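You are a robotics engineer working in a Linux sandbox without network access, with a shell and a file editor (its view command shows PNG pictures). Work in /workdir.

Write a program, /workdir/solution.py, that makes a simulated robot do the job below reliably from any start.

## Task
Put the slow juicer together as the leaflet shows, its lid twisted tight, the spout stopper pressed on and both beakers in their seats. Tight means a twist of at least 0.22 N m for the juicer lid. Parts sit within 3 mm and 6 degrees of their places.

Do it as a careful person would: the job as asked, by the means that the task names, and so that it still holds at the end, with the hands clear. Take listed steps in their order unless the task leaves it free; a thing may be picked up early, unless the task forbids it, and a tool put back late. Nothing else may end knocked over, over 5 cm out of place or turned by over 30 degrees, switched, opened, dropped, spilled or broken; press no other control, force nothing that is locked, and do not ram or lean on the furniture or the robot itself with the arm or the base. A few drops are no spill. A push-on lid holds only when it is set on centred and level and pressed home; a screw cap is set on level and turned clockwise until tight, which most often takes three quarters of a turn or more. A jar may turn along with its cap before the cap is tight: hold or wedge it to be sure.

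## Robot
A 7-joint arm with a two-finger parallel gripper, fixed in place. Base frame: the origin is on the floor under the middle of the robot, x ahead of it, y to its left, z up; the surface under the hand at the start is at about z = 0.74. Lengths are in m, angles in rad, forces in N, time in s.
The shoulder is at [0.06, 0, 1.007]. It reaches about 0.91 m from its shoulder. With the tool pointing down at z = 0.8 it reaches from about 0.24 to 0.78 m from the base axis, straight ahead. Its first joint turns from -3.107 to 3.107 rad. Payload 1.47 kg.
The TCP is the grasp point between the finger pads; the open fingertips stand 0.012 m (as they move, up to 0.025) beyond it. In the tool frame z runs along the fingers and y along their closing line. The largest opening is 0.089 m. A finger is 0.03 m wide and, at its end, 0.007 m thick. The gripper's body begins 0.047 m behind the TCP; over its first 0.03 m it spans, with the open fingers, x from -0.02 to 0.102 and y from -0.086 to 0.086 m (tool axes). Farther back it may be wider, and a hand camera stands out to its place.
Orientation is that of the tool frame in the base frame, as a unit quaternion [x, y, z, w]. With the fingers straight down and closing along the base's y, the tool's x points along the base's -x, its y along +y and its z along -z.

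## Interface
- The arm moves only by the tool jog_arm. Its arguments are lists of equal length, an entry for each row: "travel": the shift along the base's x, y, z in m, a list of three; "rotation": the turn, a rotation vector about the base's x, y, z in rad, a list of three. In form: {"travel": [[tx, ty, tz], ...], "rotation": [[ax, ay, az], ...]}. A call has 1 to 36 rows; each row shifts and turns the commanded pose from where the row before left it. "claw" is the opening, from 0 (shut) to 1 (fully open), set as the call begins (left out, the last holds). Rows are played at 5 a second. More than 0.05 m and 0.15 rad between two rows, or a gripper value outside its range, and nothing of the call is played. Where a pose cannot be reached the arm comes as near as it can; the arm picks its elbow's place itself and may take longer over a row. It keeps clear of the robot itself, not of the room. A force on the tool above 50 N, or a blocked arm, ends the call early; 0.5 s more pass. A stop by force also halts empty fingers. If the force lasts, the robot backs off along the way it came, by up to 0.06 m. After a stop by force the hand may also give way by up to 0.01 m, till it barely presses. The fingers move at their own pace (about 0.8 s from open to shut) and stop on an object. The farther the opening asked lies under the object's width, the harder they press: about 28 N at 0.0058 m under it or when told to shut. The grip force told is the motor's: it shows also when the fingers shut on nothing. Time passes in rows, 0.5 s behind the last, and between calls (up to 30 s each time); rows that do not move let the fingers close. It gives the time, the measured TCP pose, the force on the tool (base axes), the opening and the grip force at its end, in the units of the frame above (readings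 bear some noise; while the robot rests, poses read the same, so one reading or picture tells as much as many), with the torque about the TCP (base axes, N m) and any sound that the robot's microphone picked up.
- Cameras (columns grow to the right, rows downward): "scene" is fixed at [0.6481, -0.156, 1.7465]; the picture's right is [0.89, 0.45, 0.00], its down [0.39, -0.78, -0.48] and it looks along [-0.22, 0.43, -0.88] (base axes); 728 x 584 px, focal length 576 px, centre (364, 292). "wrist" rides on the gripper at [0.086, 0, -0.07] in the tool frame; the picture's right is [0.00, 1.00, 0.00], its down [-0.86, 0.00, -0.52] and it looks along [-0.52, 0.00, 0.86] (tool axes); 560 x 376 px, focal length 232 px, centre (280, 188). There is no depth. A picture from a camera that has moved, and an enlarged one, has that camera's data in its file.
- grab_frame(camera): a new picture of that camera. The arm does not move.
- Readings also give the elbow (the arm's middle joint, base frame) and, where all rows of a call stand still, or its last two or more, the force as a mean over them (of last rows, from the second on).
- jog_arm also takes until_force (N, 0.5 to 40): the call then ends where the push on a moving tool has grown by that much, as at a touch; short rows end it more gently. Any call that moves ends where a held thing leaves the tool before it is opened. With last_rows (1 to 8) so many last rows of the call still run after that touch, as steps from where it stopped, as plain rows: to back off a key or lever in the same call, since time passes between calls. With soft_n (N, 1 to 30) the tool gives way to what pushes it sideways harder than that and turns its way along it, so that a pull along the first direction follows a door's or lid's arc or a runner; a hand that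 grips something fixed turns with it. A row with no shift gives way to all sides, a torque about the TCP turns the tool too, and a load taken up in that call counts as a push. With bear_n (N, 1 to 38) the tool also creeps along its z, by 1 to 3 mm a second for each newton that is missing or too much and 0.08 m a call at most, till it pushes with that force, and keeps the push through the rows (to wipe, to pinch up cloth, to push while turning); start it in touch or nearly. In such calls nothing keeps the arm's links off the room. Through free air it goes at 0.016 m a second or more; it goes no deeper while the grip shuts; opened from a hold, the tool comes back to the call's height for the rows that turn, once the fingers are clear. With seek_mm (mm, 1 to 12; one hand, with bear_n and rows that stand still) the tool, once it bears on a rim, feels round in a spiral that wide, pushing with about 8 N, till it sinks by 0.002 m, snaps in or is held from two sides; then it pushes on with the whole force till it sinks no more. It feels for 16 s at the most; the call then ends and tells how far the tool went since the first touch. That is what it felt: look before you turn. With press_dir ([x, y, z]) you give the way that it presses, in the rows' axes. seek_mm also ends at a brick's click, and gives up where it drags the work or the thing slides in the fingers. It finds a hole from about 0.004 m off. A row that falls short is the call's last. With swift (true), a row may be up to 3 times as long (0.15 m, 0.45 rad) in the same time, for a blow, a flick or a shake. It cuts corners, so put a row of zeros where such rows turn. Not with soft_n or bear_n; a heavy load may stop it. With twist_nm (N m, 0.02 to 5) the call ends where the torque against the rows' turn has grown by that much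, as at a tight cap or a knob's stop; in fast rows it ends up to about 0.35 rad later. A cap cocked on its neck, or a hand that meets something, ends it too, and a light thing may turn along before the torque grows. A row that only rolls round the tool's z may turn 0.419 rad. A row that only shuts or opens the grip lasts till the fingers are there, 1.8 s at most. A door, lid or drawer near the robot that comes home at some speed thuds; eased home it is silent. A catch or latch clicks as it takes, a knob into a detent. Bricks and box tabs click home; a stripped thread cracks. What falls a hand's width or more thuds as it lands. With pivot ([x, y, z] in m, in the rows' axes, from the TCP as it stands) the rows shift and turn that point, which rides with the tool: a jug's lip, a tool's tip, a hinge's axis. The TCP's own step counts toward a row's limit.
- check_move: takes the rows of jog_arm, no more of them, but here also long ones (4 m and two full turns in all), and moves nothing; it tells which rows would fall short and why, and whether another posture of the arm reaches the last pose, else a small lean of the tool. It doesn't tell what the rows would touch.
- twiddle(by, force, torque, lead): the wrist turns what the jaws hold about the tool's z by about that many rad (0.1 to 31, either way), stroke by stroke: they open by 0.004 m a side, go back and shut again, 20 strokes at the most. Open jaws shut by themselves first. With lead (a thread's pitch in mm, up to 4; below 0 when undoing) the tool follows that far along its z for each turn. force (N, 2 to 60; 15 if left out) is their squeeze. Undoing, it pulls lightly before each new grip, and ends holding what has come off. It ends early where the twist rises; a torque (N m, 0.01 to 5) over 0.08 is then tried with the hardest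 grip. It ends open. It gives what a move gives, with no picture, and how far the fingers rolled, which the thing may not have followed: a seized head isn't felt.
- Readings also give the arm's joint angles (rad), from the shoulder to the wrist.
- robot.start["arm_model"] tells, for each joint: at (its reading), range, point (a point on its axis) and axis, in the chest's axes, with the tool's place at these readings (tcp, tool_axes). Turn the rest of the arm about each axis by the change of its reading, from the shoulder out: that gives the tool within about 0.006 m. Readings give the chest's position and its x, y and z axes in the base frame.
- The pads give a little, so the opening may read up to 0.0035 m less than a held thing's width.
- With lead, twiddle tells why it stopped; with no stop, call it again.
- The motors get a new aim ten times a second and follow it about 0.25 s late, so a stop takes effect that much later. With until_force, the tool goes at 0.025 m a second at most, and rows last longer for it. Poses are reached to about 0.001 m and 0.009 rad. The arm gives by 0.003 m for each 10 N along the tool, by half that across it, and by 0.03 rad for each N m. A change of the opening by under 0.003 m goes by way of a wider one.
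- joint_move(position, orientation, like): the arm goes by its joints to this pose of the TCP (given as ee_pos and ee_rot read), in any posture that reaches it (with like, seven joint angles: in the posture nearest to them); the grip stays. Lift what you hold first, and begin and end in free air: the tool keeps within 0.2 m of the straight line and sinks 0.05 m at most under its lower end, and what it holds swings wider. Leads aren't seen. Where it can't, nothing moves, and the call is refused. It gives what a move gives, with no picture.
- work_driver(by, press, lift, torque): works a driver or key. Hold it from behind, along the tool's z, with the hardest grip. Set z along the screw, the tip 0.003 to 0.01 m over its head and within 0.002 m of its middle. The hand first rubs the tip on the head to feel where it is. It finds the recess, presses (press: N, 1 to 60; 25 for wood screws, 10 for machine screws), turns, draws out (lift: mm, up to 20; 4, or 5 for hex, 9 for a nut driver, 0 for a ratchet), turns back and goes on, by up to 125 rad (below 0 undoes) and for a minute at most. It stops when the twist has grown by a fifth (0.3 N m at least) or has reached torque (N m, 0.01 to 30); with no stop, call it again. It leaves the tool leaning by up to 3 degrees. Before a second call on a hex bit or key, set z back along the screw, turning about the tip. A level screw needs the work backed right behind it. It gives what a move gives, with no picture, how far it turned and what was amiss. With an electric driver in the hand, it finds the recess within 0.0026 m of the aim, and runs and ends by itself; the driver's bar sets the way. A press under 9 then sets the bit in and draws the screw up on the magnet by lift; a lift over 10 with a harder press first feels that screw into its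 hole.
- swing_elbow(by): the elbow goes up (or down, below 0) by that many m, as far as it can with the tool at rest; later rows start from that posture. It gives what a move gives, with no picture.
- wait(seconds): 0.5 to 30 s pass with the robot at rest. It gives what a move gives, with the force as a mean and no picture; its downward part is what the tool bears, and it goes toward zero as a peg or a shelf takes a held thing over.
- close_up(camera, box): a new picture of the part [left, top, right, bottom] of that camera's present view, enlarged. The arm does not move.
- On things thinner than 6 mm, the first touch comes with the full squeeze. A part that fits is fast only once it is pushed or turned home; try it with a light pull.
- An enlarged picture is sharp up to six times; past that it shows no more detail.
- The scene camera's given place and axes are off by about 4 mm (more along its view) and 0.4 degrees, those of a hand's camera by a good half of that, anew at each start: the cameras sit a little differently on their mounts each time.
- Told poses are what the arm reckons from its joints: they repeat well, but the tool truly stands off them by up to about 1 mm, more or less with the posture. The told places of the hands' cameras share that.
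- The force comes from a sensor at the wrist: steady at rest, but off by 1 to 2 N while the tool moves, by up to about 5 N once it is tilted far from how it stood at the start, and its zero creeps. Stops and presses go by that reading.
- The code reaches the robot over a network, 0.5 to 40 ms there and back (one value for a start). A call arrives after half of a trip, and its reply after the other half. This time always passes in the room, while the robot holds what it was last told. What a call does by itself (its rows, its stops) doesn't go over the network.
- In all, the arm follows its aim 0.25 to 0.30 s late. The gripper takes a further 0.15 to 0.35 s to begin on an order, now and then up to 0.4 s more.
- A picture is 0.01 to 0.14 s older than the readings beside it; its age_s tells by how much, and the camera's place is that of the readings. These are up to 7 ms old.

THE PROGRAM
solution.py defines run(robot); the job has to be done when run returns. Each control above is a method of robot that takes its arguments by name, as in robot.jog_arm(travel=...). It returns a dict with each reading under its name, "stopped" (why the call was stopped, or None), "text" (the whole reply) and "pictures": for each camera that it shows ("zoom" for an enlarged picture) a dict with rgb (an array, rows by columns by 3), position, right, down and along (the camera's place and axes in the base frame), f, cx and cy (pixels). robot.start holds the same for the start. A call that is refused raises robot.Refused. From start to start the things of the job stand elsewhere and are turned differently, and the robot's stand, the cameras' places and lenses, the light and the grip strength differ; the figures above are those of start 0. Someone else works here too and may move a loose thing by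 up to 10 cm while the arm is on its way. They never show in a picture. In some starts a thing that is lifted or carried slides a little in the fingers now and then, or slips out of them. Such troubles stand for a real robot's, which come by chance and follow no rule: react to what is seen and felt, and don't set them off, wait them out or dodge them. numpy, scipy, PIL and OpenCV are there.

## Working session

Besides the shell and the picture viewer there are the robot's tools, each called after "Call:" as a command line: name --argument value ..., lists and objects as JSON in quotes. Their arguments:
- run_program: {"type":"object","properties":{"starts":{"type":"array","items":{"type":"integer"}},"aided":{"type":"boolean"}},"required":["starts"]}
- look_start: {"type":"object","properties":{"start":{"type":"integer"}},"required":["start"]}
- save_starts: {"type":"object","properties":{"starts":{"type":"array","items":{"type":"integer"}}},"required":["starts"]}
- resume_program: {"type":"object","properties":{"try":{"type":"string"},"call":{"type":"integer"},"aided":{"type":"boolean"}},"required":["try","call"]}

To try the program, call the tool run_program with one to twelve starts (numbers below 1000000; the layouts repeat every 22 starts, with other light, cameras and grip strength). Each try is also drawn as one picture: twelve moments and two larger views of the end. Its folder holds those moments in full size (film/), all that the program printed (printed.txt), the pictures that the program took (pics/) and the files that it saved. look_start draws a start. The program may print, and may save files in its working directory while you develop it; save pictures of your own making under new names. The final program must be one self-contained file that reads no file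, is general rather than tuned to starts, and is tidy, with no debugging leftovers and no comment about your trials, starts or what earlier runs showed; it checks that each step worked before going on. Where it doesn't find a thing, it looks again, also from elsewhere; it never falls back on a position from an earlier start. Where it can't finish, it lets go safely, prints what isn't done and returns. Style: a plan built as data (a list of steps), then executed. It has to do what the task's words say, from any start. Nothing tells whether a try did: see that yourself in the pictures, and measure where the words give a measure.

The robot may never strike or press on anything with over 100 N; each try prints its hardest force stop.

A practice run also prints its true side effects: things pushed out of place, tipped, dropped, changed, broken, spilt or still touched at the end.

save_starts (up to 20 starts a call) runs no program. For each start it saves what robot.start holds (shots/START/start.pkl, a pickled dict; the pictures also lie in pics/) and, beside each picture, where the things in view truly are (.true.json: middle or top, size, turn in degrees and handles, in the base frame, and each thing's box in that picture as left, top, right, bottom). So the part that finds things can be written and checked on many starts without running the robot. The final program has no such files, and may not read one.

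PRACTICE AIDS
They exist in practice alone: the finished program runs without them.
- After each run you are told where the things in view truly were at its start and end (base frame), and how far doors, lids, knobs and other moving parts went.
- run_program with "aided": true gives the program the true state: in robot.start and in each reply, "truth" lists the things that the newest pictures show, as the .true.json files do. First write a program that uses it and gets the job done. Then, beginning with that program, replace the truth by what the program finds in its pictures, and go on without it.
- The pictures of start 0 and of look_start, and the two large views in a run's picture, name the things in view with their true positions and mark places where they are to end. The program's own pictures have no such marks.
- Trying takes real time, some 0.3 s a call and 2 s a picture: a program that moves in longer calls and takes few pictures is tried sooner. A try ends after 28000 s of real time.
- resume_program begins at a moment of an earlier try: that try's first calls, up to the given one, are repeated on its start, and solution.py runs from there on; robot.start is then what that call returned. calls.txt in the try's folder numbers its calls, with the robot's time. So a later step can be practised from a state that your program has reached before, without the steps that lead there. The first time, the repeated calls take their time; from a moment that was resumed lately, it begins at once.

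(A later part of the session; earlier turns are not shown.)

```bash
cd /workdir; cat dev/head.py dev/parts.py dev/plan.py; cat dev/drop.py; cat build.sh
```

```text
"""Puts the slow juicer together.

PLAN lists the steps, Job does them and checks each. Things are found by their colours and measured by fitting the
edges of their shapes to pictures of the hand's camera; Bench keeps what is known of them. Grasps and ways are planned
round those shapes. A part that slips is searched for, stood up again if need be, and brought anew.

Poses are 4 x 4 matrices in the base frame. Lengths are in m, but tables of sizes are in mm.
"""
from collections import namedtuple
from copy import copy
from functools import lru_cache
from itertools import product
from operator import itemgetter

import cv2
import numpy as np
from scipy.ndimage import maximum_filter1d
from scipy.spatial.transform import Rotation

# ---------------------------------------------------------------- the things (sizes in mm)

TABLE = 0.74


def arc(radius, start, end, count, centre=(0, 0)):
    return [(centre[0] + radius * np.cos(t), centre[1] + radius * np.sin(t))
            for t in np.radians(np.linspace(start, end, count + 1))]


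def mirrored(corners):
    return [(x, -y) for x, y in corners[::-1]]


def tube(inner, outer, bottom, top, **look):
    return Turned([(inner, bottom), (outer, bottom), (outer, top), (inner, top)], **look)


def beaker(**look):
    return Shape(Turned([(0, 0), (31.7, 0), (36, 80), (33, 80), (29, 4), (0, 4)], **look))


PLATE = arc(43, 0, 90, 4, (108.3, 20.4)) + arc(30.6, 90, 180, 4, (-120.7, 32.8))
COLLAR = arc(61.3, 13.7, 159.9, 8) + arc(53.7, 159.9, 13.7, 8)
BASE = Shape(tube(0, 61.2, 13, 115.5), Prism(PLATE + mirrored(PLATE), 3, 13), tube(0, 5.7, 115.5, 151),
             Prism(COLLAR, 115.5, 123.6), Prism(mirrored(COLLAR), 115.5, 123.6),
             tube(33.3, 36.6, 12.8, 13.1, x=106.3), tube(33.3, 36.6, 12.8, 13.1, x=-106.3),
             tube(0, 50, 0, 3, drawn=False))
PULP_BEAKER = beaker()
JUICE_BEAKER = beaker(clear=True)
SIEVE = Shape(tube(29.8, 36, 19.6, 20.6, drawn=False),
              Turned([(0, 0), (22.6, 0), (31, 18.6), (38, 18.6), (38, 21.2), (29.4, 21.2), (29.4, 31), (26.3, 31),
                      (26.3, 21), (18.3, 1.5), (0, 1.5)]))
BOWL = Shape(Turned([(0, 0), (52.6, 0), (53, 55), (49.7, 55), (49.2, 5.3), (0, 5.3)], clear=True),
             block(-83.8, -51.7, -16.6, 16.6, 0, 19.7), tube(6.8, 9.7, 5.3, 19),
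             block(-89.8, -83.8, 13.6, 16.8, 0, 21.5), block(-89.8, -83.8, -16.8, -13.6, 0, 21.5),
             block(-93.7, -89.8, 9.3, 16.8, 0, 21.5), block(-93.7, -89.8, -16.8, -9.3, 0, 21.5),
             block(50, 97.8, -11.3, 11.3, 0, 15.8, clear=True), tube(0, 5.4, 15.8, 26, x=85.9))
STOPPER = Shape(Turned([(0, 11), (7.3, 11), (7.3, 0), (10.4, 0), (10.4, 19), (9.2, 20), (0, 20)]),
                Turned([(9, 10.5), (10.4, 11), (9, 11.5)]))
GATE = Shape(block(-2, 2, -13, 13, 0, 36))
STAND = Shape(block(3, 20, -20, 20, 0, 13), block(-20, -3, -20, 20, 0, 13), block(-3, 3, -20, 20, 0, 4, drawn=False))
GATE_IN_STAND = Shape(*GATE.solids, *(Laid(solid, pose((0, 0, -4 * MM))) for solid in STAND.solids))
RING = Shape(tube(10.5, 16, 0, 12))
CAGE = Shape(tube(43, 47, 55, 66), tube(37.8, 47, 0, 6))
BASKET = Shape(tube(37.4, 40.7, 62.5, 82), Turned([(18, 0), (29.6, 0), (30.2, 4), (18, 4)]),
               Turned([(27, 2), (29.9, 2), (38.7, 64), (36, 64)]))
AUGER = Shape(Turned([(0, 52), (18, 52), (22.4, 58.4), (8.7, 66.3), (8.7, 82.9), (7.4, 84.2), (0, 84.2)]),
              Turned([(0, 0), (19.5, 0), (22, 56), (0, 56)]),
              Turned([(0, 5), (25, 5), (30, 49), (22.3, 53), (22.3, 58), (0, 58)], drawn=False))
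LID = Shape(Turned([(0, 0), (57, 0), (57, 12), (53.5, 12), (53.5, 62.8), (20, 62.8), (20, 100), (16, 100),
                    (16, 59.5), (0, 59.5)], clear=True))
HOPPER = Shape(Turned([(20.3, 0), (24.2, 0), (24.2, 15), (45, 40), (42, 40), (21.5, 17.4), (15.7, 17.4),
                       (15.7, 14.5), (20.3, 14.5)]))
PUSHER = Shape(Turned([(0, 0), (13, 0), (14.4, 1.5), (14.4, 45.4), (19, 45.4), (19, 48), (10.9, 48), (10.9, 84),
                       (9, 86), (0, 86)]))
LEAFLET = Shape(slab([(-95, 0), (-94, 0), (57, 263), (56, 264)], 212, drawn=False),
                slab([(-95, 0), (95, 0), (56.7, 264)], 212))

# ---------------------------------------------------------------- the plan

# A grip closes on a width, with the fingertips at one height of the part, which ends at the other. With a radius it
# pinches a wall there. The wall may slope outward; a slope of 180 degrees takes the part from its foot.
# spare: the room at each open finger. past: how far the pads may reach past the part's axis.
Grip = namedtuple("Grip", "width tip end radius slope spare past azimuths", defaults=(0, 0, 7, 31, (0,)))
# A hold closes along one axis of the part, round a point (x, z), from any side; the fingertips go past that point.
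Hold = namedtuple("Hold", "axis x z past")
# seen: the share of its edges that a picture has to show. grips: how it is taken as it stands, the surest way first.
# righting, holds: how it is taken once it has fallen over.
# tilts: how it can be put down on the table, the handiest way first. turns: how many ways round it fits its seat.
# rest: how high it stands over the table in its stand. reversible: both of its ends are alike.
Part = namedtuple("Part", "shape colours seen grips righting holds tilts turns rest reversible",
                  defaults=((), (), (), (0,), 24, 0, False))
# seat: the part's place on its carrier (x, z). entry: how far over that it first meets other parts.
Step = namedtuple("Step", "action part carrier seat entry", defaults=(None, None, None))

BOWL_WALL = [side + angle for angle in range(-75, 76, 15) for side in (0, 180)]
BEAKER_GRIPS = ([Grip(71, 45, 80)],
                [Grip(71, 48, 80), Grip(66, 28, 0, slope=180)],
                [Hold("y", 0, 42, 10), Hold("z", 22, 40, 8)], (0, 87, 180))
PARTS = {
    "base": Part(BASE, ["cream", "black"], 0.42, turns=1),
    "leaflet": Part(LEAFLET, ["print"], 0.7, turns=1),
    "stand": Part(STAND, ["paper"], 0.5, turns=2),
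    "gate in stand": Part(GATE_IN_STAND, ["yellow"], 0.45, turns=2),
    "pulp beaker": Part(PULP_BEAKER, ["black"], 0.6, *BEAKER_GRIPS),
    "juice beaker": Part(JUICE_BEAKER, ["teal"], 0.42, *BEAKER_GRIPS),
    "sieve": Part(SIEVE, ["green"], 0.55, [Grip(58.8, 22.7, 31)],
                  [Grip(76, 29, 12, slope=180, spare=6)],
                  [Hold("y", 0, 20, 10), Hold("z", 18, 15, 8)], (0, 50, 60, 72, 180)),
    "bowl": Part(BOWL, ["teal", "black"], 0.35, [Grip(5.8, 27, 55, radius=50, azimuths=BOWL_WALL)],
                 [], [Hold("y", -75, 10, 8), Hold("y", 80, 8, 8)], (0, 35, 50, 180), turns=1),
    "stopper": Part(STOPPER, ["orange"], 0.55, [Grip(20.8, 5, 19, spare=6)],
                    [Grip(20.8, 2, 20, past=8.4), Grip(20.8, 18, 0, slope=180, past=8.4)],
                    [Hold("y", 0, 10, 7), Hold("z", 0, 10, 7)], (0, 90, 180)),
    "gate": Part(GATE, ["yellow"], 0.6, [Grip(26, 21.5, 36, spare=6), Grip(4, 22, 36, azimuths=(90,))],
                 [Grip(26, 10, 36, spare=5, past=0.9), Grip(4, 20, 36, past=11, azimuths=(90,))],
                 [Hold("y", 0, 18, 1), Hold("z", 0, 18, 1)], (0, 90), turns=2, rest=4, reversible=True),
    "ring": Part(RING, ["red"], 0.55, [Grip(32, 4.5, 12, spare=3.5), Grip(32, 6, 12, spare=2.5)],
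                 [Grip(32, 1.5, 12, past=14)],
                 [Hold("y", 0, 8, 4), Hold("y", 10, 8, 4), Hold("z", 8, 6, 6)], (0, 90), reversible=True),
    "cage": Part(CAGE, ["green", "green"], 0.42, [Grip(6.8, 53, 66, radius=43.6, spare=5)],
                 [Grip(6.8, 47, 66, radius=43.6), Grip(10.5, 15, 0, radius=41.8, slope=180)],
                 [Hold("z", 40, 33, 8)], (0, 90, 180)),
    "basket": Part(BASKET, ["black", "black"], 0.5, [Grip(81.4, 68.5, 82)],
                   [Grip(81.4, 58, 82), Grip(66, 25, 0, slope=180)],
                   [Hold("y", 0, 44, 10), Hold("z", 26, 41, 8)], (0, 80, 180)),
    "auger": Part(AUGER, ["brown", "brown"], 0.36, [Grip(17.2, 69.5, 83)],
                  [Grip(17.2, 67.5, 83)], [Hold("y", 0, 83, 7), Hold("y", 0, 24, 8)], (0, 84)),
    "lid": Part(LID, ["teal"], 0.38, [Grip(40, 68, 100)],
                [Grip(40, 68, 100), Grip(6.7, 24, 0, radius=53.6, slope=180)],
                [Hold("y", 0, 82, 10)], (0, 94, 132, 180)),
    "hopper": Part(HOPPER, ["cream"], 0.55, [Grip(5, 25, 40, radius=29.6, slope=41, spare=5)],
                   [Grip(48.4, 13, 0, slope=180)], [Hold("y", 0, -1, 10)], (0, 63, 75, 180)),
    "pusher": Part(PUSHER, ["black"], 0.5, [Grip(21.8, 62, 85, spare=5)],
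                   [Grip(21.8, 56, 85, past=20), Grip(28.8, 28, 0, slope=180, past=14)],
                   [Hold("y", 0, 26, 8), Hold("y", 0, 68, 7)], (0, 84, 180)),
}
CUPS = ("pulp beaker", "juice beaker", "sieve", "bowl", "cage", "basket", "hopper")

PLAN = [
    Step("limber up", "the arm"),
    Step("spot", "leaflet"),
    Step("measure", "base"),
    Step("survey", "the table"),
    Step("set in", "pulp beaker", "base", (-106.3, 13), 3),
    Step("set in", "juice beaker", "base", (106.3, 13), 3),
    Step("set in", "sieve", "juice beaker", (0, 62), 18),
    Step("set in", "bowl", "base", (0, 115), 36),
    Step("press on", "stopper", "bowl", (85.9, 15.8), 11),
    Step("set in", "gate", "bowl", (-86.8, 4), 18),
    Step("set in", "ring", "bowl", (0, 5.3), 50),
    Step("set in", "cage", "bowl", (0, 5.3), 50),
    Step("set in", "basket", "bowl", (0, 5.3), 66),
    Step("set in", "auger", "basket", (0, 14), 68),
    Step("set in", "lid", "bowl", (0, 51.5), 52),
    Step("tighten", "lid", "bowl", (0, 47.4)),
    Step("set in", "hopper", "lid", (0, 85.5), 15),
    Step("set in", "pusher", "hopper", (0, -27.3), 68),
    Step("stand clear", "of the juicer"),
]
WANTED = [name for name in PARTS if any(step.part == name for step in PLAN)]


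def seating(name):
    """The step that brings a part to its seat."""
    return next(step for step in PLAN if step.part == name)

# practice harness: lets parts fall on purpose so that the recovery can be tested
_fetch = Job.fetch
def _dropfetch(self, step):
    _fetch(self, step)
    if step.part not in DROPS: return
    share = DROPS.pop(step.part); rng = LAST['rng']; name = step.part
    _, home = best_pose(self.bench, name, self.grasp._replace(pose=inverse(self.in_hand)), turnings(name, self.bench.seat(step)), step.entry * MM)
    def travel(goal, floor=CEILING, **how):
        way = best_way(self.bench, self.arm.aim, goal, self.arm.gap, (self.held, self.in_hand), floor)
        k = int(np.clip(share * len(way) - 2, 1, len(way) - 1))
        self.arm.follow(way[:k]); log('DROPPED', name, k, 'of', len(way))
        self.arm.follow(way[k:k + 5], claw=min(1, (self.grasp.opening + 0.004) / FULL_GAP))
    self.travel = travel
    try: self.hover(home @ inverse(self.in_hand), max(home[2, 3] + step.entry * MM + 0.025, TABLE + 0.1))
    finally: del self.travel
    self.grasp = self.grasp._replace(width=0.2)
    raise Trouble('dropped on purpose')
Job.fetch = _dropfetch
_carry2 = carry_out
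_exam = Job.examinations
def _shortexam(self, *a):
    if self.arm.time > LAST['began'] + PATIENCE: raise Trouble('out of patience')
    return _exam(self, *a)
Job.examinations = _shortexam; PATIENCE = 550
_said = set(); _print2 = print
def print(*a, **k):
    if 'file' in k or a not in _said: _print2(*a, **k)
    else: log(*a)
    if 'file' not in k: _said.add(a)
def carry_out(job, step, errors):
    LAST['began'] = job.arm.time
    ok = _carry2(job, step, errors)
    if not ok and step.part in ('pulp beaker', 'sieve', 'stopper', 'gate', 'ring', 'cage', 'auger'):
        print('GAVE UP', step.part)
        try: job.recover(False)
        except errors: return False
        return True
    return ok
_run2 = run
def run(robot):
    rng = LAST['rng'] = np.random.default_rng([SEED, int(np.asarray(robot.start['pictures']['scene']['rgb'], int).sum())])
    names = [s.part for s in PLAN if s.action in ('set in', 'press on')]
    DROPS.update({str(n): round(rng.uniform(*SHARE), 2) for n in rng.choice(ONLY or names, COUNT, replace=False)})
    log('DROPS', DROPS)
    _run2(robot)
DROPS = {}
#!/bin/bash
# usage: build.sh            -> final build ;  build.sh dev [RESUME_STATE|-] [LASTSTEP] -> logging build
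cd /workdir/dev; python -c "print('\n\n\n'.join(open(f+'.py').read().strip() for f in 'head geom vision parts plan arm bench hunt ways job'.split()))" > /tmp/sol.py
if [ "$1" = dev ]; then cat spy.py aid.py >> /tmp/sol.py; r=None; [ -n "$2" ] && [ "$2" != - ] && r="'$(realpath /workdir/$2)'"; echo "RESUME = $r; LASTSTEP = ${3:-99}" >> /tmp/sol.py
else sed -i '/self\.note(/d' /tmp/sol.py; fi
cp /tmp/sol.py /workdir/solution.py; python /workdir/lint.py; wc -l /workdir/solution.py
```

```bash
cd /workdir; cat dev/ways.py; cat dev/bench.py
```

```text
# ---------------------------------------------------------------- grasps and ways

CEILING = TABLE + 0.125  # the empty hand travels over this height
LIFT = 35 * MM
RANK = 30  # what one more regrasp costs
GENTLE = np.radians([0, 8, 16, 24, 32, 40])
STEEP = np.radians([40, -40, 48, -48, 32, -32, 56, -56, 24, -24, 64, -64, 12, -12, 0])

# pose: the tool in the part's frame. away: the way out of the grasp, in the tool's frame.
# pivot: how far behind the fingertips the part is held. pinch: it is held by its wall.
# steep: it is a grasp for a part that has fallen over.
Grasp = namedtuple("Grasp", "pose away width opening depth pivot pinch steep cost")


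def grasps(grip, steep=False):
    """The ways to take a part, with the hand tilted about its closing line; below zero the camera changes sides."""
    width, depth = grip.width * MM, (grip.end - grip.tip) / np.cos(np.radians(grip.slope)) * MM
    for tilt, azimuth, side in product(STEEP if steep else GENTLE, grip.azimuths, (1, -1) if grip.radius else (1,)):
        wall = upright((0, 0, 0), np.radians(azimuth)) @ pose(
            [0, side * grip.radius * MM, grip.tip * MM], turn([-side * np.radians(grip.slope), 0, 0]))
        R, half = turn([0, -abs(tilt), 0]) @ DOWN, PAD_HALF_WIDTH * np.cos(tilt)
        back = max(np.clip(0.3 * depth / max(np.tan(abs(tilt)), 1e-3), 6 * MM, half), 2 * half - grip.past * MM)
        tcp = [-back, 0, 0] + PAD_HALF_WIDTH * R[:, 0] - fingertip(width - 2 * MM) * R[:, 2]
        tool = wall @ pose(tcp, R) @ (HALF_TURN if tilt < 0 else np.eye(4))
        if back * np.tan(abs(tilt)) < depth - 1 * MM or grip.past < 2:
            yield Grasp(tool, -UP if steep and not grip.radius else wall[:3, 2] @ tool[:3, :3], width,
                        min(width + 2 * grip.spare * MM, FULL_GAP), depth, depth / 2, grip.radius > 0, steep,
                        2 + ((abs(tilt) - 0.75) / 0.2) ** 2 if steep else (tilt / 0.25) ** 2)


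def backed(tool, grasp, margin):
    """The tool's pose once it has drawn back from the grasp, this far beyond the part."""
    return tool @ pose((grasp.depth + margin) * grasp.away)


def upright_grasps(name):
    return [grasp._replace(cost=grasp.cost + 12 * order)
            for order, grip in enumerate(PARTS[name].grips) for grasp in grasps(grip)]


def righting_grasps(name):
    return [grasp for grip in PARTS[name].righting for grasp in grasps(grip, steep=True)]


def seating_grasps(name, T):
    """The grasps with which a part at this pose may go straight to its seat."""
    if standing(T):
        return upright_grasps(name)
    return righting_grasps(name) if PARTS[name].rest else []


def fitted_grasps(shape, tips, pivot, cost):
    """The grasps with the fingertips at this pose in the part's frame, if the hand fits round the part there."""
    surface = shape.surface(3 * MM)
    x, y, z = apply(inverse(tips), surface).T
    passed = (abs(x) < PAD_HALF_WIDTH) & (z < 0)
    width = np.ptp(y[passed])
    opening = min(width + 10 * MM, FULL_GAP)
    for way in (np.eye(4), HALF_TURN):
        tool = tips @ pose([0, y[passed].min() + width / 2, -fingertip(width - 2 * MM)]) @ way
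        if opening > width + 6 * MM and hand(opening).distance(apply(inverse(tool), surface)).min() > 2.5 * MM:
            yield Grasp(tool, -UP, width, opening, -z[passed].min(), pivot, False, True, cost)


def side_grasps(name):
    """The ways to take a part by its holds, from every side."""
    for hold, angle in product(PARTS[name].holds, np.arange(16) * np.pi / 8):
        R = turn([np.pi / 2 * (hold.axis == "z"), 0, 0]) @ turn([0, angle, 0])
        tips = pose(np.array([hold.x, 0, hold.z]) * MM + hold.past * MM * R[:, 2], R)
        yield from fitted_grasps(PARTS[name].shape, tips, hold.past * MM, 8)


def skew_grasps(name, T):
    """The ways to take a small part at this pose from any side, even askew, with a corner of the pads at its foot."""
    shape = PARTS[name].shape
    low, high = shape.heights(T)
    foot = np.r_[apply(T, shape.middle)[:2], max(low + 1 * MM, (low + high) / 2 - 8 * MM)]
    for tilt, yaw in product(np.radians([0, 10, 20, 30, 45]), np.arange(24) * np.pi / 12):
        back = np.clip(0.3 * (high - foot[2]) / np.tan(tilt + 1e-3), 4 * MM, PAD_HALF_WIDTH)
        corner = inverse(T) @ upright(foot, yaw) @ pose([-back, 0, 0], turn([0, -tilt, 0]) @ DOWN)
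        yield from fitted_grasps(shape, corner @ pose([PAD_HALF_WIDTH, 0, 0]), 3 * MM, 3 * tilt)


def strain(tool):
    """What it costs the arm to stand at this pose; endless where it cannot."""
    arm = posture(tool)
    if not (0.21 < arm.stretch < 0.636 and abs(arm.swivel) < 1.8 and 0.28 < arm.bend < 2.6 and abs(arm.roll) < 2.6):
        return np.inf
    return ((max(arm.stretch - 0.60, 0) / 0.03) ** 2 + (max(0.27 - arm.stretch, 0) / 0.05) ** 2
            + 0.1 * arm.roll ** 2 + 0.5 * arm.swivel ** 4)


def crowding(rooms, wanted):
    """What these rooms cost; the first one is that over the table, which the fingers may come close to."""
    return np.inf if rooms.min() < 1.0 * MM else float(np.sum((3 * np.maximum(1 - rooms[1:] / wanted, 0) ** 2) ** 2))


def turnings(name, T):
    """The poses in which the part looks the same as at T."""
    part = PARTS[name]
    ends = [T, T @ over_end(part.shape)] if part.reversible else [T]
    return [end @ upright((0, 0, 0), 2 * np.pi * k / part.turns) for end in ends for k in range(part.turns)]


def best_pose(bench, name, grasp, poses, rise, limit=np.inf):
    """The one of these poses of the part at which the hand can work best with this grasp, after its cost."""
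    options = []
    for k, T in enumerate(poses):
        tool = T @ grasp.pose
        if tool[2, 2] < -0.3 and hand(grasp.width).heights(tool)[0] > TABLE:
            again = sum(apart(tool, old) < 8 * MM and angle_between(tool, old) < 0.3 for old in bench.tried[name])
            options.append((max(strain(tool), strain(shifted(tool, rise * UP))) + 4 * again, k, T))
    best = limit, None
    for cost, _, T in sorted(options):
        if cost >= best[0]:
            break
        points, radii = body(T @ grasp.pose, grasp.opening, 5 * MM)
        away = grasp.depth * (T @ grasp.pose)[:3, :3] @ grasp.away
        shifts = [k * away for k in (0, 0.5, 1)] + [k * rise * UP for k in (0.33, 0.67, 1)] + [0.08 * UP, 0.11 * UP]
        cost += crowding(bench.rooms(np.concatenate([points + s for s in shifts]), np.tile(radii, 8), name), 0.02)
        if cost < best[0]:
            best = cost, T
    return best if best[1] is not None else (np.inf, None)


def best_grasp(bench, name, choices, goals=()):
    """The grasp that serves best where the part lies and at the goals (pose, rise), and the part's pose for it."""
    best = np.inf, None, None
    for grasp in choices:
        cost = grasp.cost
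        for T, rise in (*goals, (bench.poses[name], LIFT)):
            if cost < best[0]:
                more, turned = best_pose(bench, name, grasp, turnings(name, T), rise, best[0] - cost)
                cost += more
        if cost < best[0]:
            best = cost, grasp, turned
    return best[1:]


def settings(name, grasp):
    """The ways to set down a part in this grasp, the handiest first: their ranks and its poses over the origin.

    The last resort is to let it go at a slant under the hand, so that it topples into another position.
    """
    for rank, tilt in enumerate(PARTS[name].tilts):
        for T in sorted(turnings(name, PARTS[name].shape.lying(tilt)), key=lambda T: abs((T @ grasp.pose)[2, 1])):
            tool = T @ grasp.pose
            if (tool[2, 2] < -0.37 and (not tilt or abs(tool[2, 1]) < 0.2)
                    and all(hand(gap).heights(tool)[0] > 0.5 * MM for gap in (grasp.width, grasp.opening))):
                yield rank, T
                break
    shape, T = PARTS[name].shape, pose(R=turn([0, 0.4, 0]) @ DOWN) @ inverse(grasp.pose)
    lowest = min(shape.heights(T)[0], hand(grasp.width).heights(T @ grasp.pose)[0] - 1 * MM)
    yield len(PARTS[name].tilts), shifted(T, -np.r_[apply(T, shape.middle)[:2], lowest])


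def rank_of(name, grasp):
    return next(settings(name, grasp))[0]


@lru_cache(None)
def moving_grasps(name):
    """All grasps of a part; the less handily it can be set down with one, the more that costs."""
    steep = grasps(PARTS[name].grips[0], steep=True)
    choices = [*upright_grasps(name), *steep, *righting_grasps(name), *side_grasps(name)]
    return sorted((grasp._replace(cost=grasp.cost + RANK * rank_of(name, grasp)) for grasp in choices),
                  key=lambda grasp: grasp.cost)


def free_spots(bench, name, radius):
    """Places on the table with room for a part, the roomiest and nearest first."""
    spots = []
    for angle, distance in product(np.arange(-0.3, 1.9, 0.05), np.arange(0.40, 0.72, 0.025)):
        foot = from_polar(angle, distance, TABLE)[:3, 3]
        column = foot + np.outer([0.005, 0.05, 0.1], UP)
        room = min(shape.distance(apply(inverse(T), column)).min() for shape, T in bench.things(name))
        room = min(room, bench.margin(foot) - 0.04) - radius
        if room > 6 * MM:
            spots.append((abs(distance - 0.54) / 4 - min(room, 0.12), foot))
    return [foot for _, foot in sorted(spots, key=itemgetter(0))[:60]]


def best_spot(bench, name, grasp):
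    """A free place of the table at which the held part can be set down, and be taken up again if it has to lie."""
    for rank, attitude in settings(name, grasp):
        skin = apply(attitude, PARTS[name].shape.surface(6 * MM))
        follow_up = [g for g in moving_grasps(name) if g.steep and g.cost < RANK * max(rank, 1) and g.cost % RANK < 3]
        best = np.inf, None
        for order, foot in enumerate(free_spots(bench, name, np.linalg.norm(skin[:, :2], axis=1).min())):
            if 0.3 * order + 3 > best[0]:
                break
            for place in (upright(foot, yaw) for yaw in np.arange(16) * np.pi / 8):
                T = place @ attitude
                cost = 0.3 * order + best_pose(bench, name, grasp, [T], LIFT, best[0])[0]
                if cost < best[0]:
                    cost += crowding(bench.rooms(apply(place, skin), np.full(len(skin), 5 * MM), name, "table"), 0.02)
                if cost < best[0] and not standing(attitude) and rank < len(PARTS[name].tilts):
                    cost += min([20] + [best_pose(bench, name, g, turnings(name, T), LIFT, 20)[0] for g in follow_up])
                if cost < best[0]:
                    best = cost, T
        if best[1] is not None:
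            return best[1]
    raise Trouble(f"there is no free place for the {name}")


def best_stroke(bench, name):
    """The grasp, the part's pose at the start and the angle of the longest clockwise turn that the arm can give."""
    middle = bench.poses[name][:3, 3]
    starts = [upright(middle, bearing(middle) + angle) for angle in np.arange(2.4, -2.5, -0.2)]
    for grasp in upright_grasps(name):
        free = [T for T in starts if np.isfinite(strain(backed(T @ grasp.pose, grasp, 15 * MM)))]
        if len(free) > 6:
            return grasp, free[0], 0.2 * (len(free) - 1)
    raise Trouble(f"the arm cannot turn the {name} where it stands")


def viewpoints(bench, target, distance):
    """Tool poses from which the hand's camera looks at a point from three sides, with nothing in between if it can."""
    tools, eyes, costs = [], [], []
    for roll, lean, farther in product(range(-2, 3), (0, 0.25, 0.5, 0.75, -0.25), (0, 0.06, 0.12, 0.18)):
        tool = from_polar(bearing(target), 0, 0, lean_y=-lean, roll=roll)
        tool = shifted(tool, target - apply(tool @ CAMERA_MOUNT, (distance + farther) * UP))
        if np.isfinite(strain(tool)) and bench.rooms(*body(tool, FULL_GAP, 12 * MM)).min() > 0.025:
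            eye = apply(tool, CAMERA_MOUNT[:3, 3])
            hidden = any(shape.hides(apply(inverse(T), [target]), apply(inverse(T), eye), 0)[0]
                         for shape, T in bench.things())
            tools.append(tool)
            eyes.append(unit(eye - target))
            costs.append(abs(lean) + 4 * farther + 0.3 * (roll % 2) + 2 * hidden)
    return [tools[i] for i in sorted(peaks(np.array(eyes), -np.array(costs), 0.45, 3))]


def high_ways(start, goal, skin, floor):
    """Ways on which the points of the skin stay over the floor: up, across and down again."""
    level = max(start[2, 3], goal[2, 3], *(floor + T[2, 3] - apply(T, skin)[:, 2].min() for T in (start, goal)))
    for rise, distance in product((0, 0.04, 0.08, 0.13, 0.19), (np.inf, 0.58, 0.48, 0.38)):
        yield 5 * rise, [start, *(within_reach(T, level + rise, distance) for T in (start, goal)), goal]


def risk(bench, relief, points):
    """What it would cost to lose a load here: it tumbles from a height or off other things, then it may roll away."""
    margin, distance = bench.margin(points.mean(0)), span(points.mean(0))
    tumble = 0.1 + 6 * (points[:, 2].min() - TABLE) + min(4 * np.mean(relief(points) > TABLE + 8 * MM), 1)
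    return tumble * (0.6 + 2 * max(1 - margin / 0.2, 0) + 10 * max(distance - 0.62, 0)) + 3 * (margin < 0.04)


def low_way(bench, start, goal, skin, carried, relief):
    """The way of least risk for the carried points on which the skin follows the relief; it changes lanes for that."""
    def cleared(T):
        points = apply(T, skin)
        return shifted(T, np.max(np.maximum(relief(points) + 0.025, TABLE + LIFT) - points[:, 2]) * UP)

    first, last = polar(start), polar(goal)
    lanes, side = np.arange(-16, 17), 0.012 * unit(np.cross(UP, (goal - start)[:3, 3]))
    shares = np.linspace(0, 1, int(max(apart(start, goal) / 0.025, abs(last - first)[3:].max() / 0.09)) + 2)
    direct = [from_polar(*(first + share * (last - first))) for share in shares]
    grid = [[cleared(shifted(T, lane * side)) for lane in lanes] for T in direct]
    totals, sources = np.where(lanes, np.inf, 0), []
    for row in grid[1:]:
        options = totals[:, None] + 0.15 * (lanes[:, None] - lanes) ** 2
        sources.append(options.argmin(0))
        totals = options.min(0) + [risk(bench, relief, apply(T, carried)) + 5 * (not reachable(T)) for T in row]
    taken = [len(lanes) // 2]
    for source in sources[::-1]:
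        taken.append(source[taken[-1]])
    line = [row[lane] for row, lane in zip(grid, taken[::-1])]
    return [start, *map(within_reach, line, maximum_filter1d([T[2, 3] for T in line], 3)), goal]


def carried_by(load):
    """Points on a load, in the tool's frame; a load is a part's name and its pose in the tool, or empty."""
    return apply(load[1], PARTS[load[0]].shape.surface(10 * MM)) if load else np.zeros((0, 3))


def clearance(bench, tool, gap, load):
    (points, radii), carried = body(tool, gap, 12 * MM), apply(tool, carried_by(load))
    return bench.rooms(np.r_[points, carried], np.r_[radii, np.zeros(len(carried))], *load[:1])


def best_way(bench, start, goal, gap, load, floor):
    """Tool poses from start to goal that keep clear of everything, or None."""
    carried = carried_by(load)
    skin = np.r_[hand(gap).surface(12 * MM), carried]
    reliefs = [bench.relief(margin, load[0]) for margin in (0.015, 0.025, 0.04)] if load and floor > TABLE else []
    ways = []
    for cost, corners in [*high_ways(start, goal, skin, floor),
                          *((0, low_way(bench, start, goal, skin, carried, relief)) for relief in reliefs)]:
        way = sweep([polar(T) for T in corners])
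        if reliefs:
            cost += 25 * np.mean([risk(bench, reliefs[0], apply(tool, carried)) for tool in (start, *way)])
        ways.append((cost + 0.1 * len(way), way))
    best = np.inf, None
    for cost, way in sorted(ways, key=itemgetter(0)):
        for tool in way[:-1]:
            if cost >= best[0]:
                break
            rooms = clearance(bench, tool, gap, load)
            price = crowding(rooms, 0.028 if reliefs else 0.04) + 100 * (not reachable(tool)) + 10 * (rooms[0] < 0.03)
            cost += min(price, 200) if apart(start, tool) < 0.03 else price
        if cost < best[0]:
            best = cost, way
    return best[1]


def nearest_turn(name, T, like):
    """T turned about its axis, as far as the part's symmetry allows, to come nearest to another pose."""
    turns, angle = PARTS[name].turns, yaw_of(inverse(T) @ like)
    if turns < 24:
        angle = np.round(angle * turns / (2 * np.pi)) * 2 * np.pi / turns
    return T @ upright((0, 0, 0), angle)

# ---------------------------------------------------------------- what is known of the table

ON_TABLE = np.array([10 * MM, 10 * MM, 0.5 * MM, 0, 0, 0.1])
ON_CARRIER = np.array([3 * MM, 3 * MM, 1 * MM, 0.003, 0.003, 0.02])
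ROUGHLY = np.array([20 * MM, 20 * MM, 4 * MM, 0, 0, 0.2])
ANYHOW = np.array([10 * MM, 10 * MM, 10 * MM, 0.01, 0.01, 0.1])
ANY_WAY_UP = np.array([10 * MM, 10 * MM, 10 * MM, 0.3, 0.3, 0.3])
IN_SEAT = np.array([0.6 * MM, 0.6 * MM, 3 * MM, 0.02, 0.02, 0.05])
NEAR_SEAT = np.array([5 * MM, 5 * MM, 5 * MM, 0.1, 0.1, 0.1])
SLID = np.array([0.2 * MM, 0.3 * MM, 3 * MM, 0.003, 0.004, 0.01])
SWUNG = np.array([0.7 * MM, 0.5 * MM, 3 * MM, 0.03, 0.03, 0.02])


class Bench:
    """The poses of the things, which of them is seated on which, which have to be looked for and which fell."""

    def __init__(self):
        self.poses = {}
        self.carriers = {}
        self.lost = set(WANTED)
        self.fallen = set()
        self.tried = {name: [] for name in PARTS}
        self.edge = None
        self.bare = 0

    def riders(self, name):
        return [n for rider, carrier in self.carriers.items() if carrier == name for n in (rider, *self.riders(rider))]

    def move(self, name, T):
        """Gives a thing a new pose; what is seated on it goes along, and so does a stand that it has not left."""
        for rider in ["stand"] if self.is_in_stand(name) else self.riders(name):
            self.poses[rider] = T @ inverse(self.poses[name]) @ self.poses[rider]
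        self.poses[name] = T

    def found(self, name, T):
        self.move(name, T)
        if PARTS[name].rest and name not in self.fallen:
            self.poses["stand"] = shifted(T, -PARTS[name].rest * MM * UP)
        self.lost.discard(name)
        self.fallen.discard(name)

    def lose(self, name):
        """Notes that a thing is no longer where it was seen."""
        self.lost.add(name)
        if not standing(self.poses[name]) or self.poses[name][2, 3] > TABLE + 8 * MM:
            self.fallen.add(name)

    def fell(self, name, T):
        """Notes that a thing lies somewhere near T, any way up."""
        self.poses[name] = T
        self.carriers.pop(name, None)
        self.lost.add(name)
        self.fallen.add(name)

    def middle(self, name):
        return apply(self.poses[name], PARTS[name].shape.middle)

    def margin(self, point):
        """How far inside the table's edge a point lies."""
        return cv2.pointPolygonTest(self.edge, (float(point[0]), float(point[1])), True)

    def seat(self, step):
        carrier = self.poses[step.carrier]
        return upright(apply(carrier, np.array([step.seat[0], 0, step.seat[1]]) * MM), yaw_of(carrier))

    def home(self, name):
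        """The seat of a part, if what carries it is in place."""
        step = seating(name)
        return self.seat(step) if step.carrier in ("base", *self.carriers) else None

    def hollows(self, name):
        """What a part may have dropped into: its own seat, and the cups that stand on the table or the base."""
        cups = [self.poses[cup] for cup in CUPS if cup not in {name, *self.lost} and standing(self.poses[cup])
                and self.carriers.get(cup, "base") == "base"]
        return [T for T in (self.home(name), *cups) if T is not None]

    def is_in_stand(self, name):
        return (name not in self.lost and "stand" in self.poses
                and apart(self.poses[name], self.poses["stand"]) < (PARTS[name].rest + 0.1) * MM)

    def is_home(self, name):
        home = nearest_turn(name, self.home(name), self.poses[name])
        return apart(home, self.poses[name]) < 2 * MM and angle_between(home, self.poses[name]) < 0.06

    def review(self, overview, *without):
        """Counts a loose thing as lost when the scene camera shows table in its place that it has not shown before."""
        table = cv2.blur(colour_maps(overview)["table"], (3, 3))
        for name in (set(self.poses) & set(WANTED)) - {*self.carriers, *without}:
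            pixels = projected(overview, self.poses[name][None], PARTS[name].shape.surface(8 * MM))
            self.note(name, np.mean(sample(table - self.bare, pixels) > 0.5))
            if np.mean(sample(table - self.bare, pixels) > 0.5) > 0.15:
                self.lose(name)
        self.bare = np.maximum(self.bare, table)

    def things(self, *without):
        return [(PARTS[name].shape, T) for name, T in self.poses.items() if name not in {*without, *self.lost}]

    def is_taken(self, name, T):
        """Tells whether a thing at this pose would lie mostly within another."""
        skin = apply(T, PARTS[name].shape.surface(max(4 * MM, PARTS[name].shape.radius / 12)))
        return any(np.mean(shape.distance(apply(inverse(place), skin)) < 0.7 * MM) > 0.5
                   for shape, place in self.things(name, *self.riders(name)))

    def top(self):
        """The height of the juicer as far as it is built."""
        return max(self.poses[n][2, 3] + PARTS[n].shape.height for n in ["base", *self.carriers])

    def rooms(self, points, radii, *without):
        """The room between these balls and each thing near them; less of it is needed over the table."""
        rooms = [0.05 if "table" in without else 2 * (points[:, 2] - radii - TABLE).min()]
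        low, high = points.min(0) - 0.1, points.max(0) + 0.1
        for shape, T in self.things(*without):
            middle = apply(T, shape.middle)
            if np.linalg.norm(middle - np.clip(middle, low, high)) < shape.radius:
                local = apply(inverse(T), points)
                near = np.all(np.abs(local - shape.middle) < shape.half + radii[:, None] + 0.04, 1)
                if near.any():
                    rooms.append((shape.distance(local[near]) - radii[near]).min())
        return np.array(rooms)

    def relief(self, margin, *without):
        """A function that gives the height of what stands within this margin of each point."""
        heights, cell = np.full((320, 320), TABLE, np.float32), 5 * MM

        def cells(points):
            return tuple(np.clip((points[:, :2] + 0.4) / cell, 0, 319).astype(int).T)

        for shape, T in self.things(*without):
            points = apply(T, shape.surface(cell))
            np.maximum.at(heights, cells(points), points[:, 2])
        heights = cv2.dilate(heights, cv2.getStructuringElement(cv2.MORPH_ELLIPSE, (2 * int(margin / cell) + 1,) * 2))
        return lambda points: heights[cells(points)]

    def fit(self, views, name, T, sigmas, spans=np.zeros(6), frame=None):
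        """Where the views show a thing near T, and the share of its edges that they show there."""
        part = PARTS[name]
        if frame is None:
            frame = T if standing(T) else pose(apply(T, part.shape.middle))
            sigmas, spans = (np.r_[v[:5], v[5] * (part.turns < 24 or not standing(T))] for v in (sigmas, spans))
        for view in views:
            view.blinds = self.things(*name.split(" in "))
        kept = refine(views, part.shape, T, frame, sigmas)
        starts, step = search(views, part.shape, T, frame, spans) if np.any(spans) else ((), 0)
        others = [refine(views, part.shape, start, frame, sigmas, (2 * step, 1.2 * MM, 0.7 * MM)) for start in starts]
        return max([kept, *others], key=lambda fit: fit[1] + 0.02 * (fit is kept))
```

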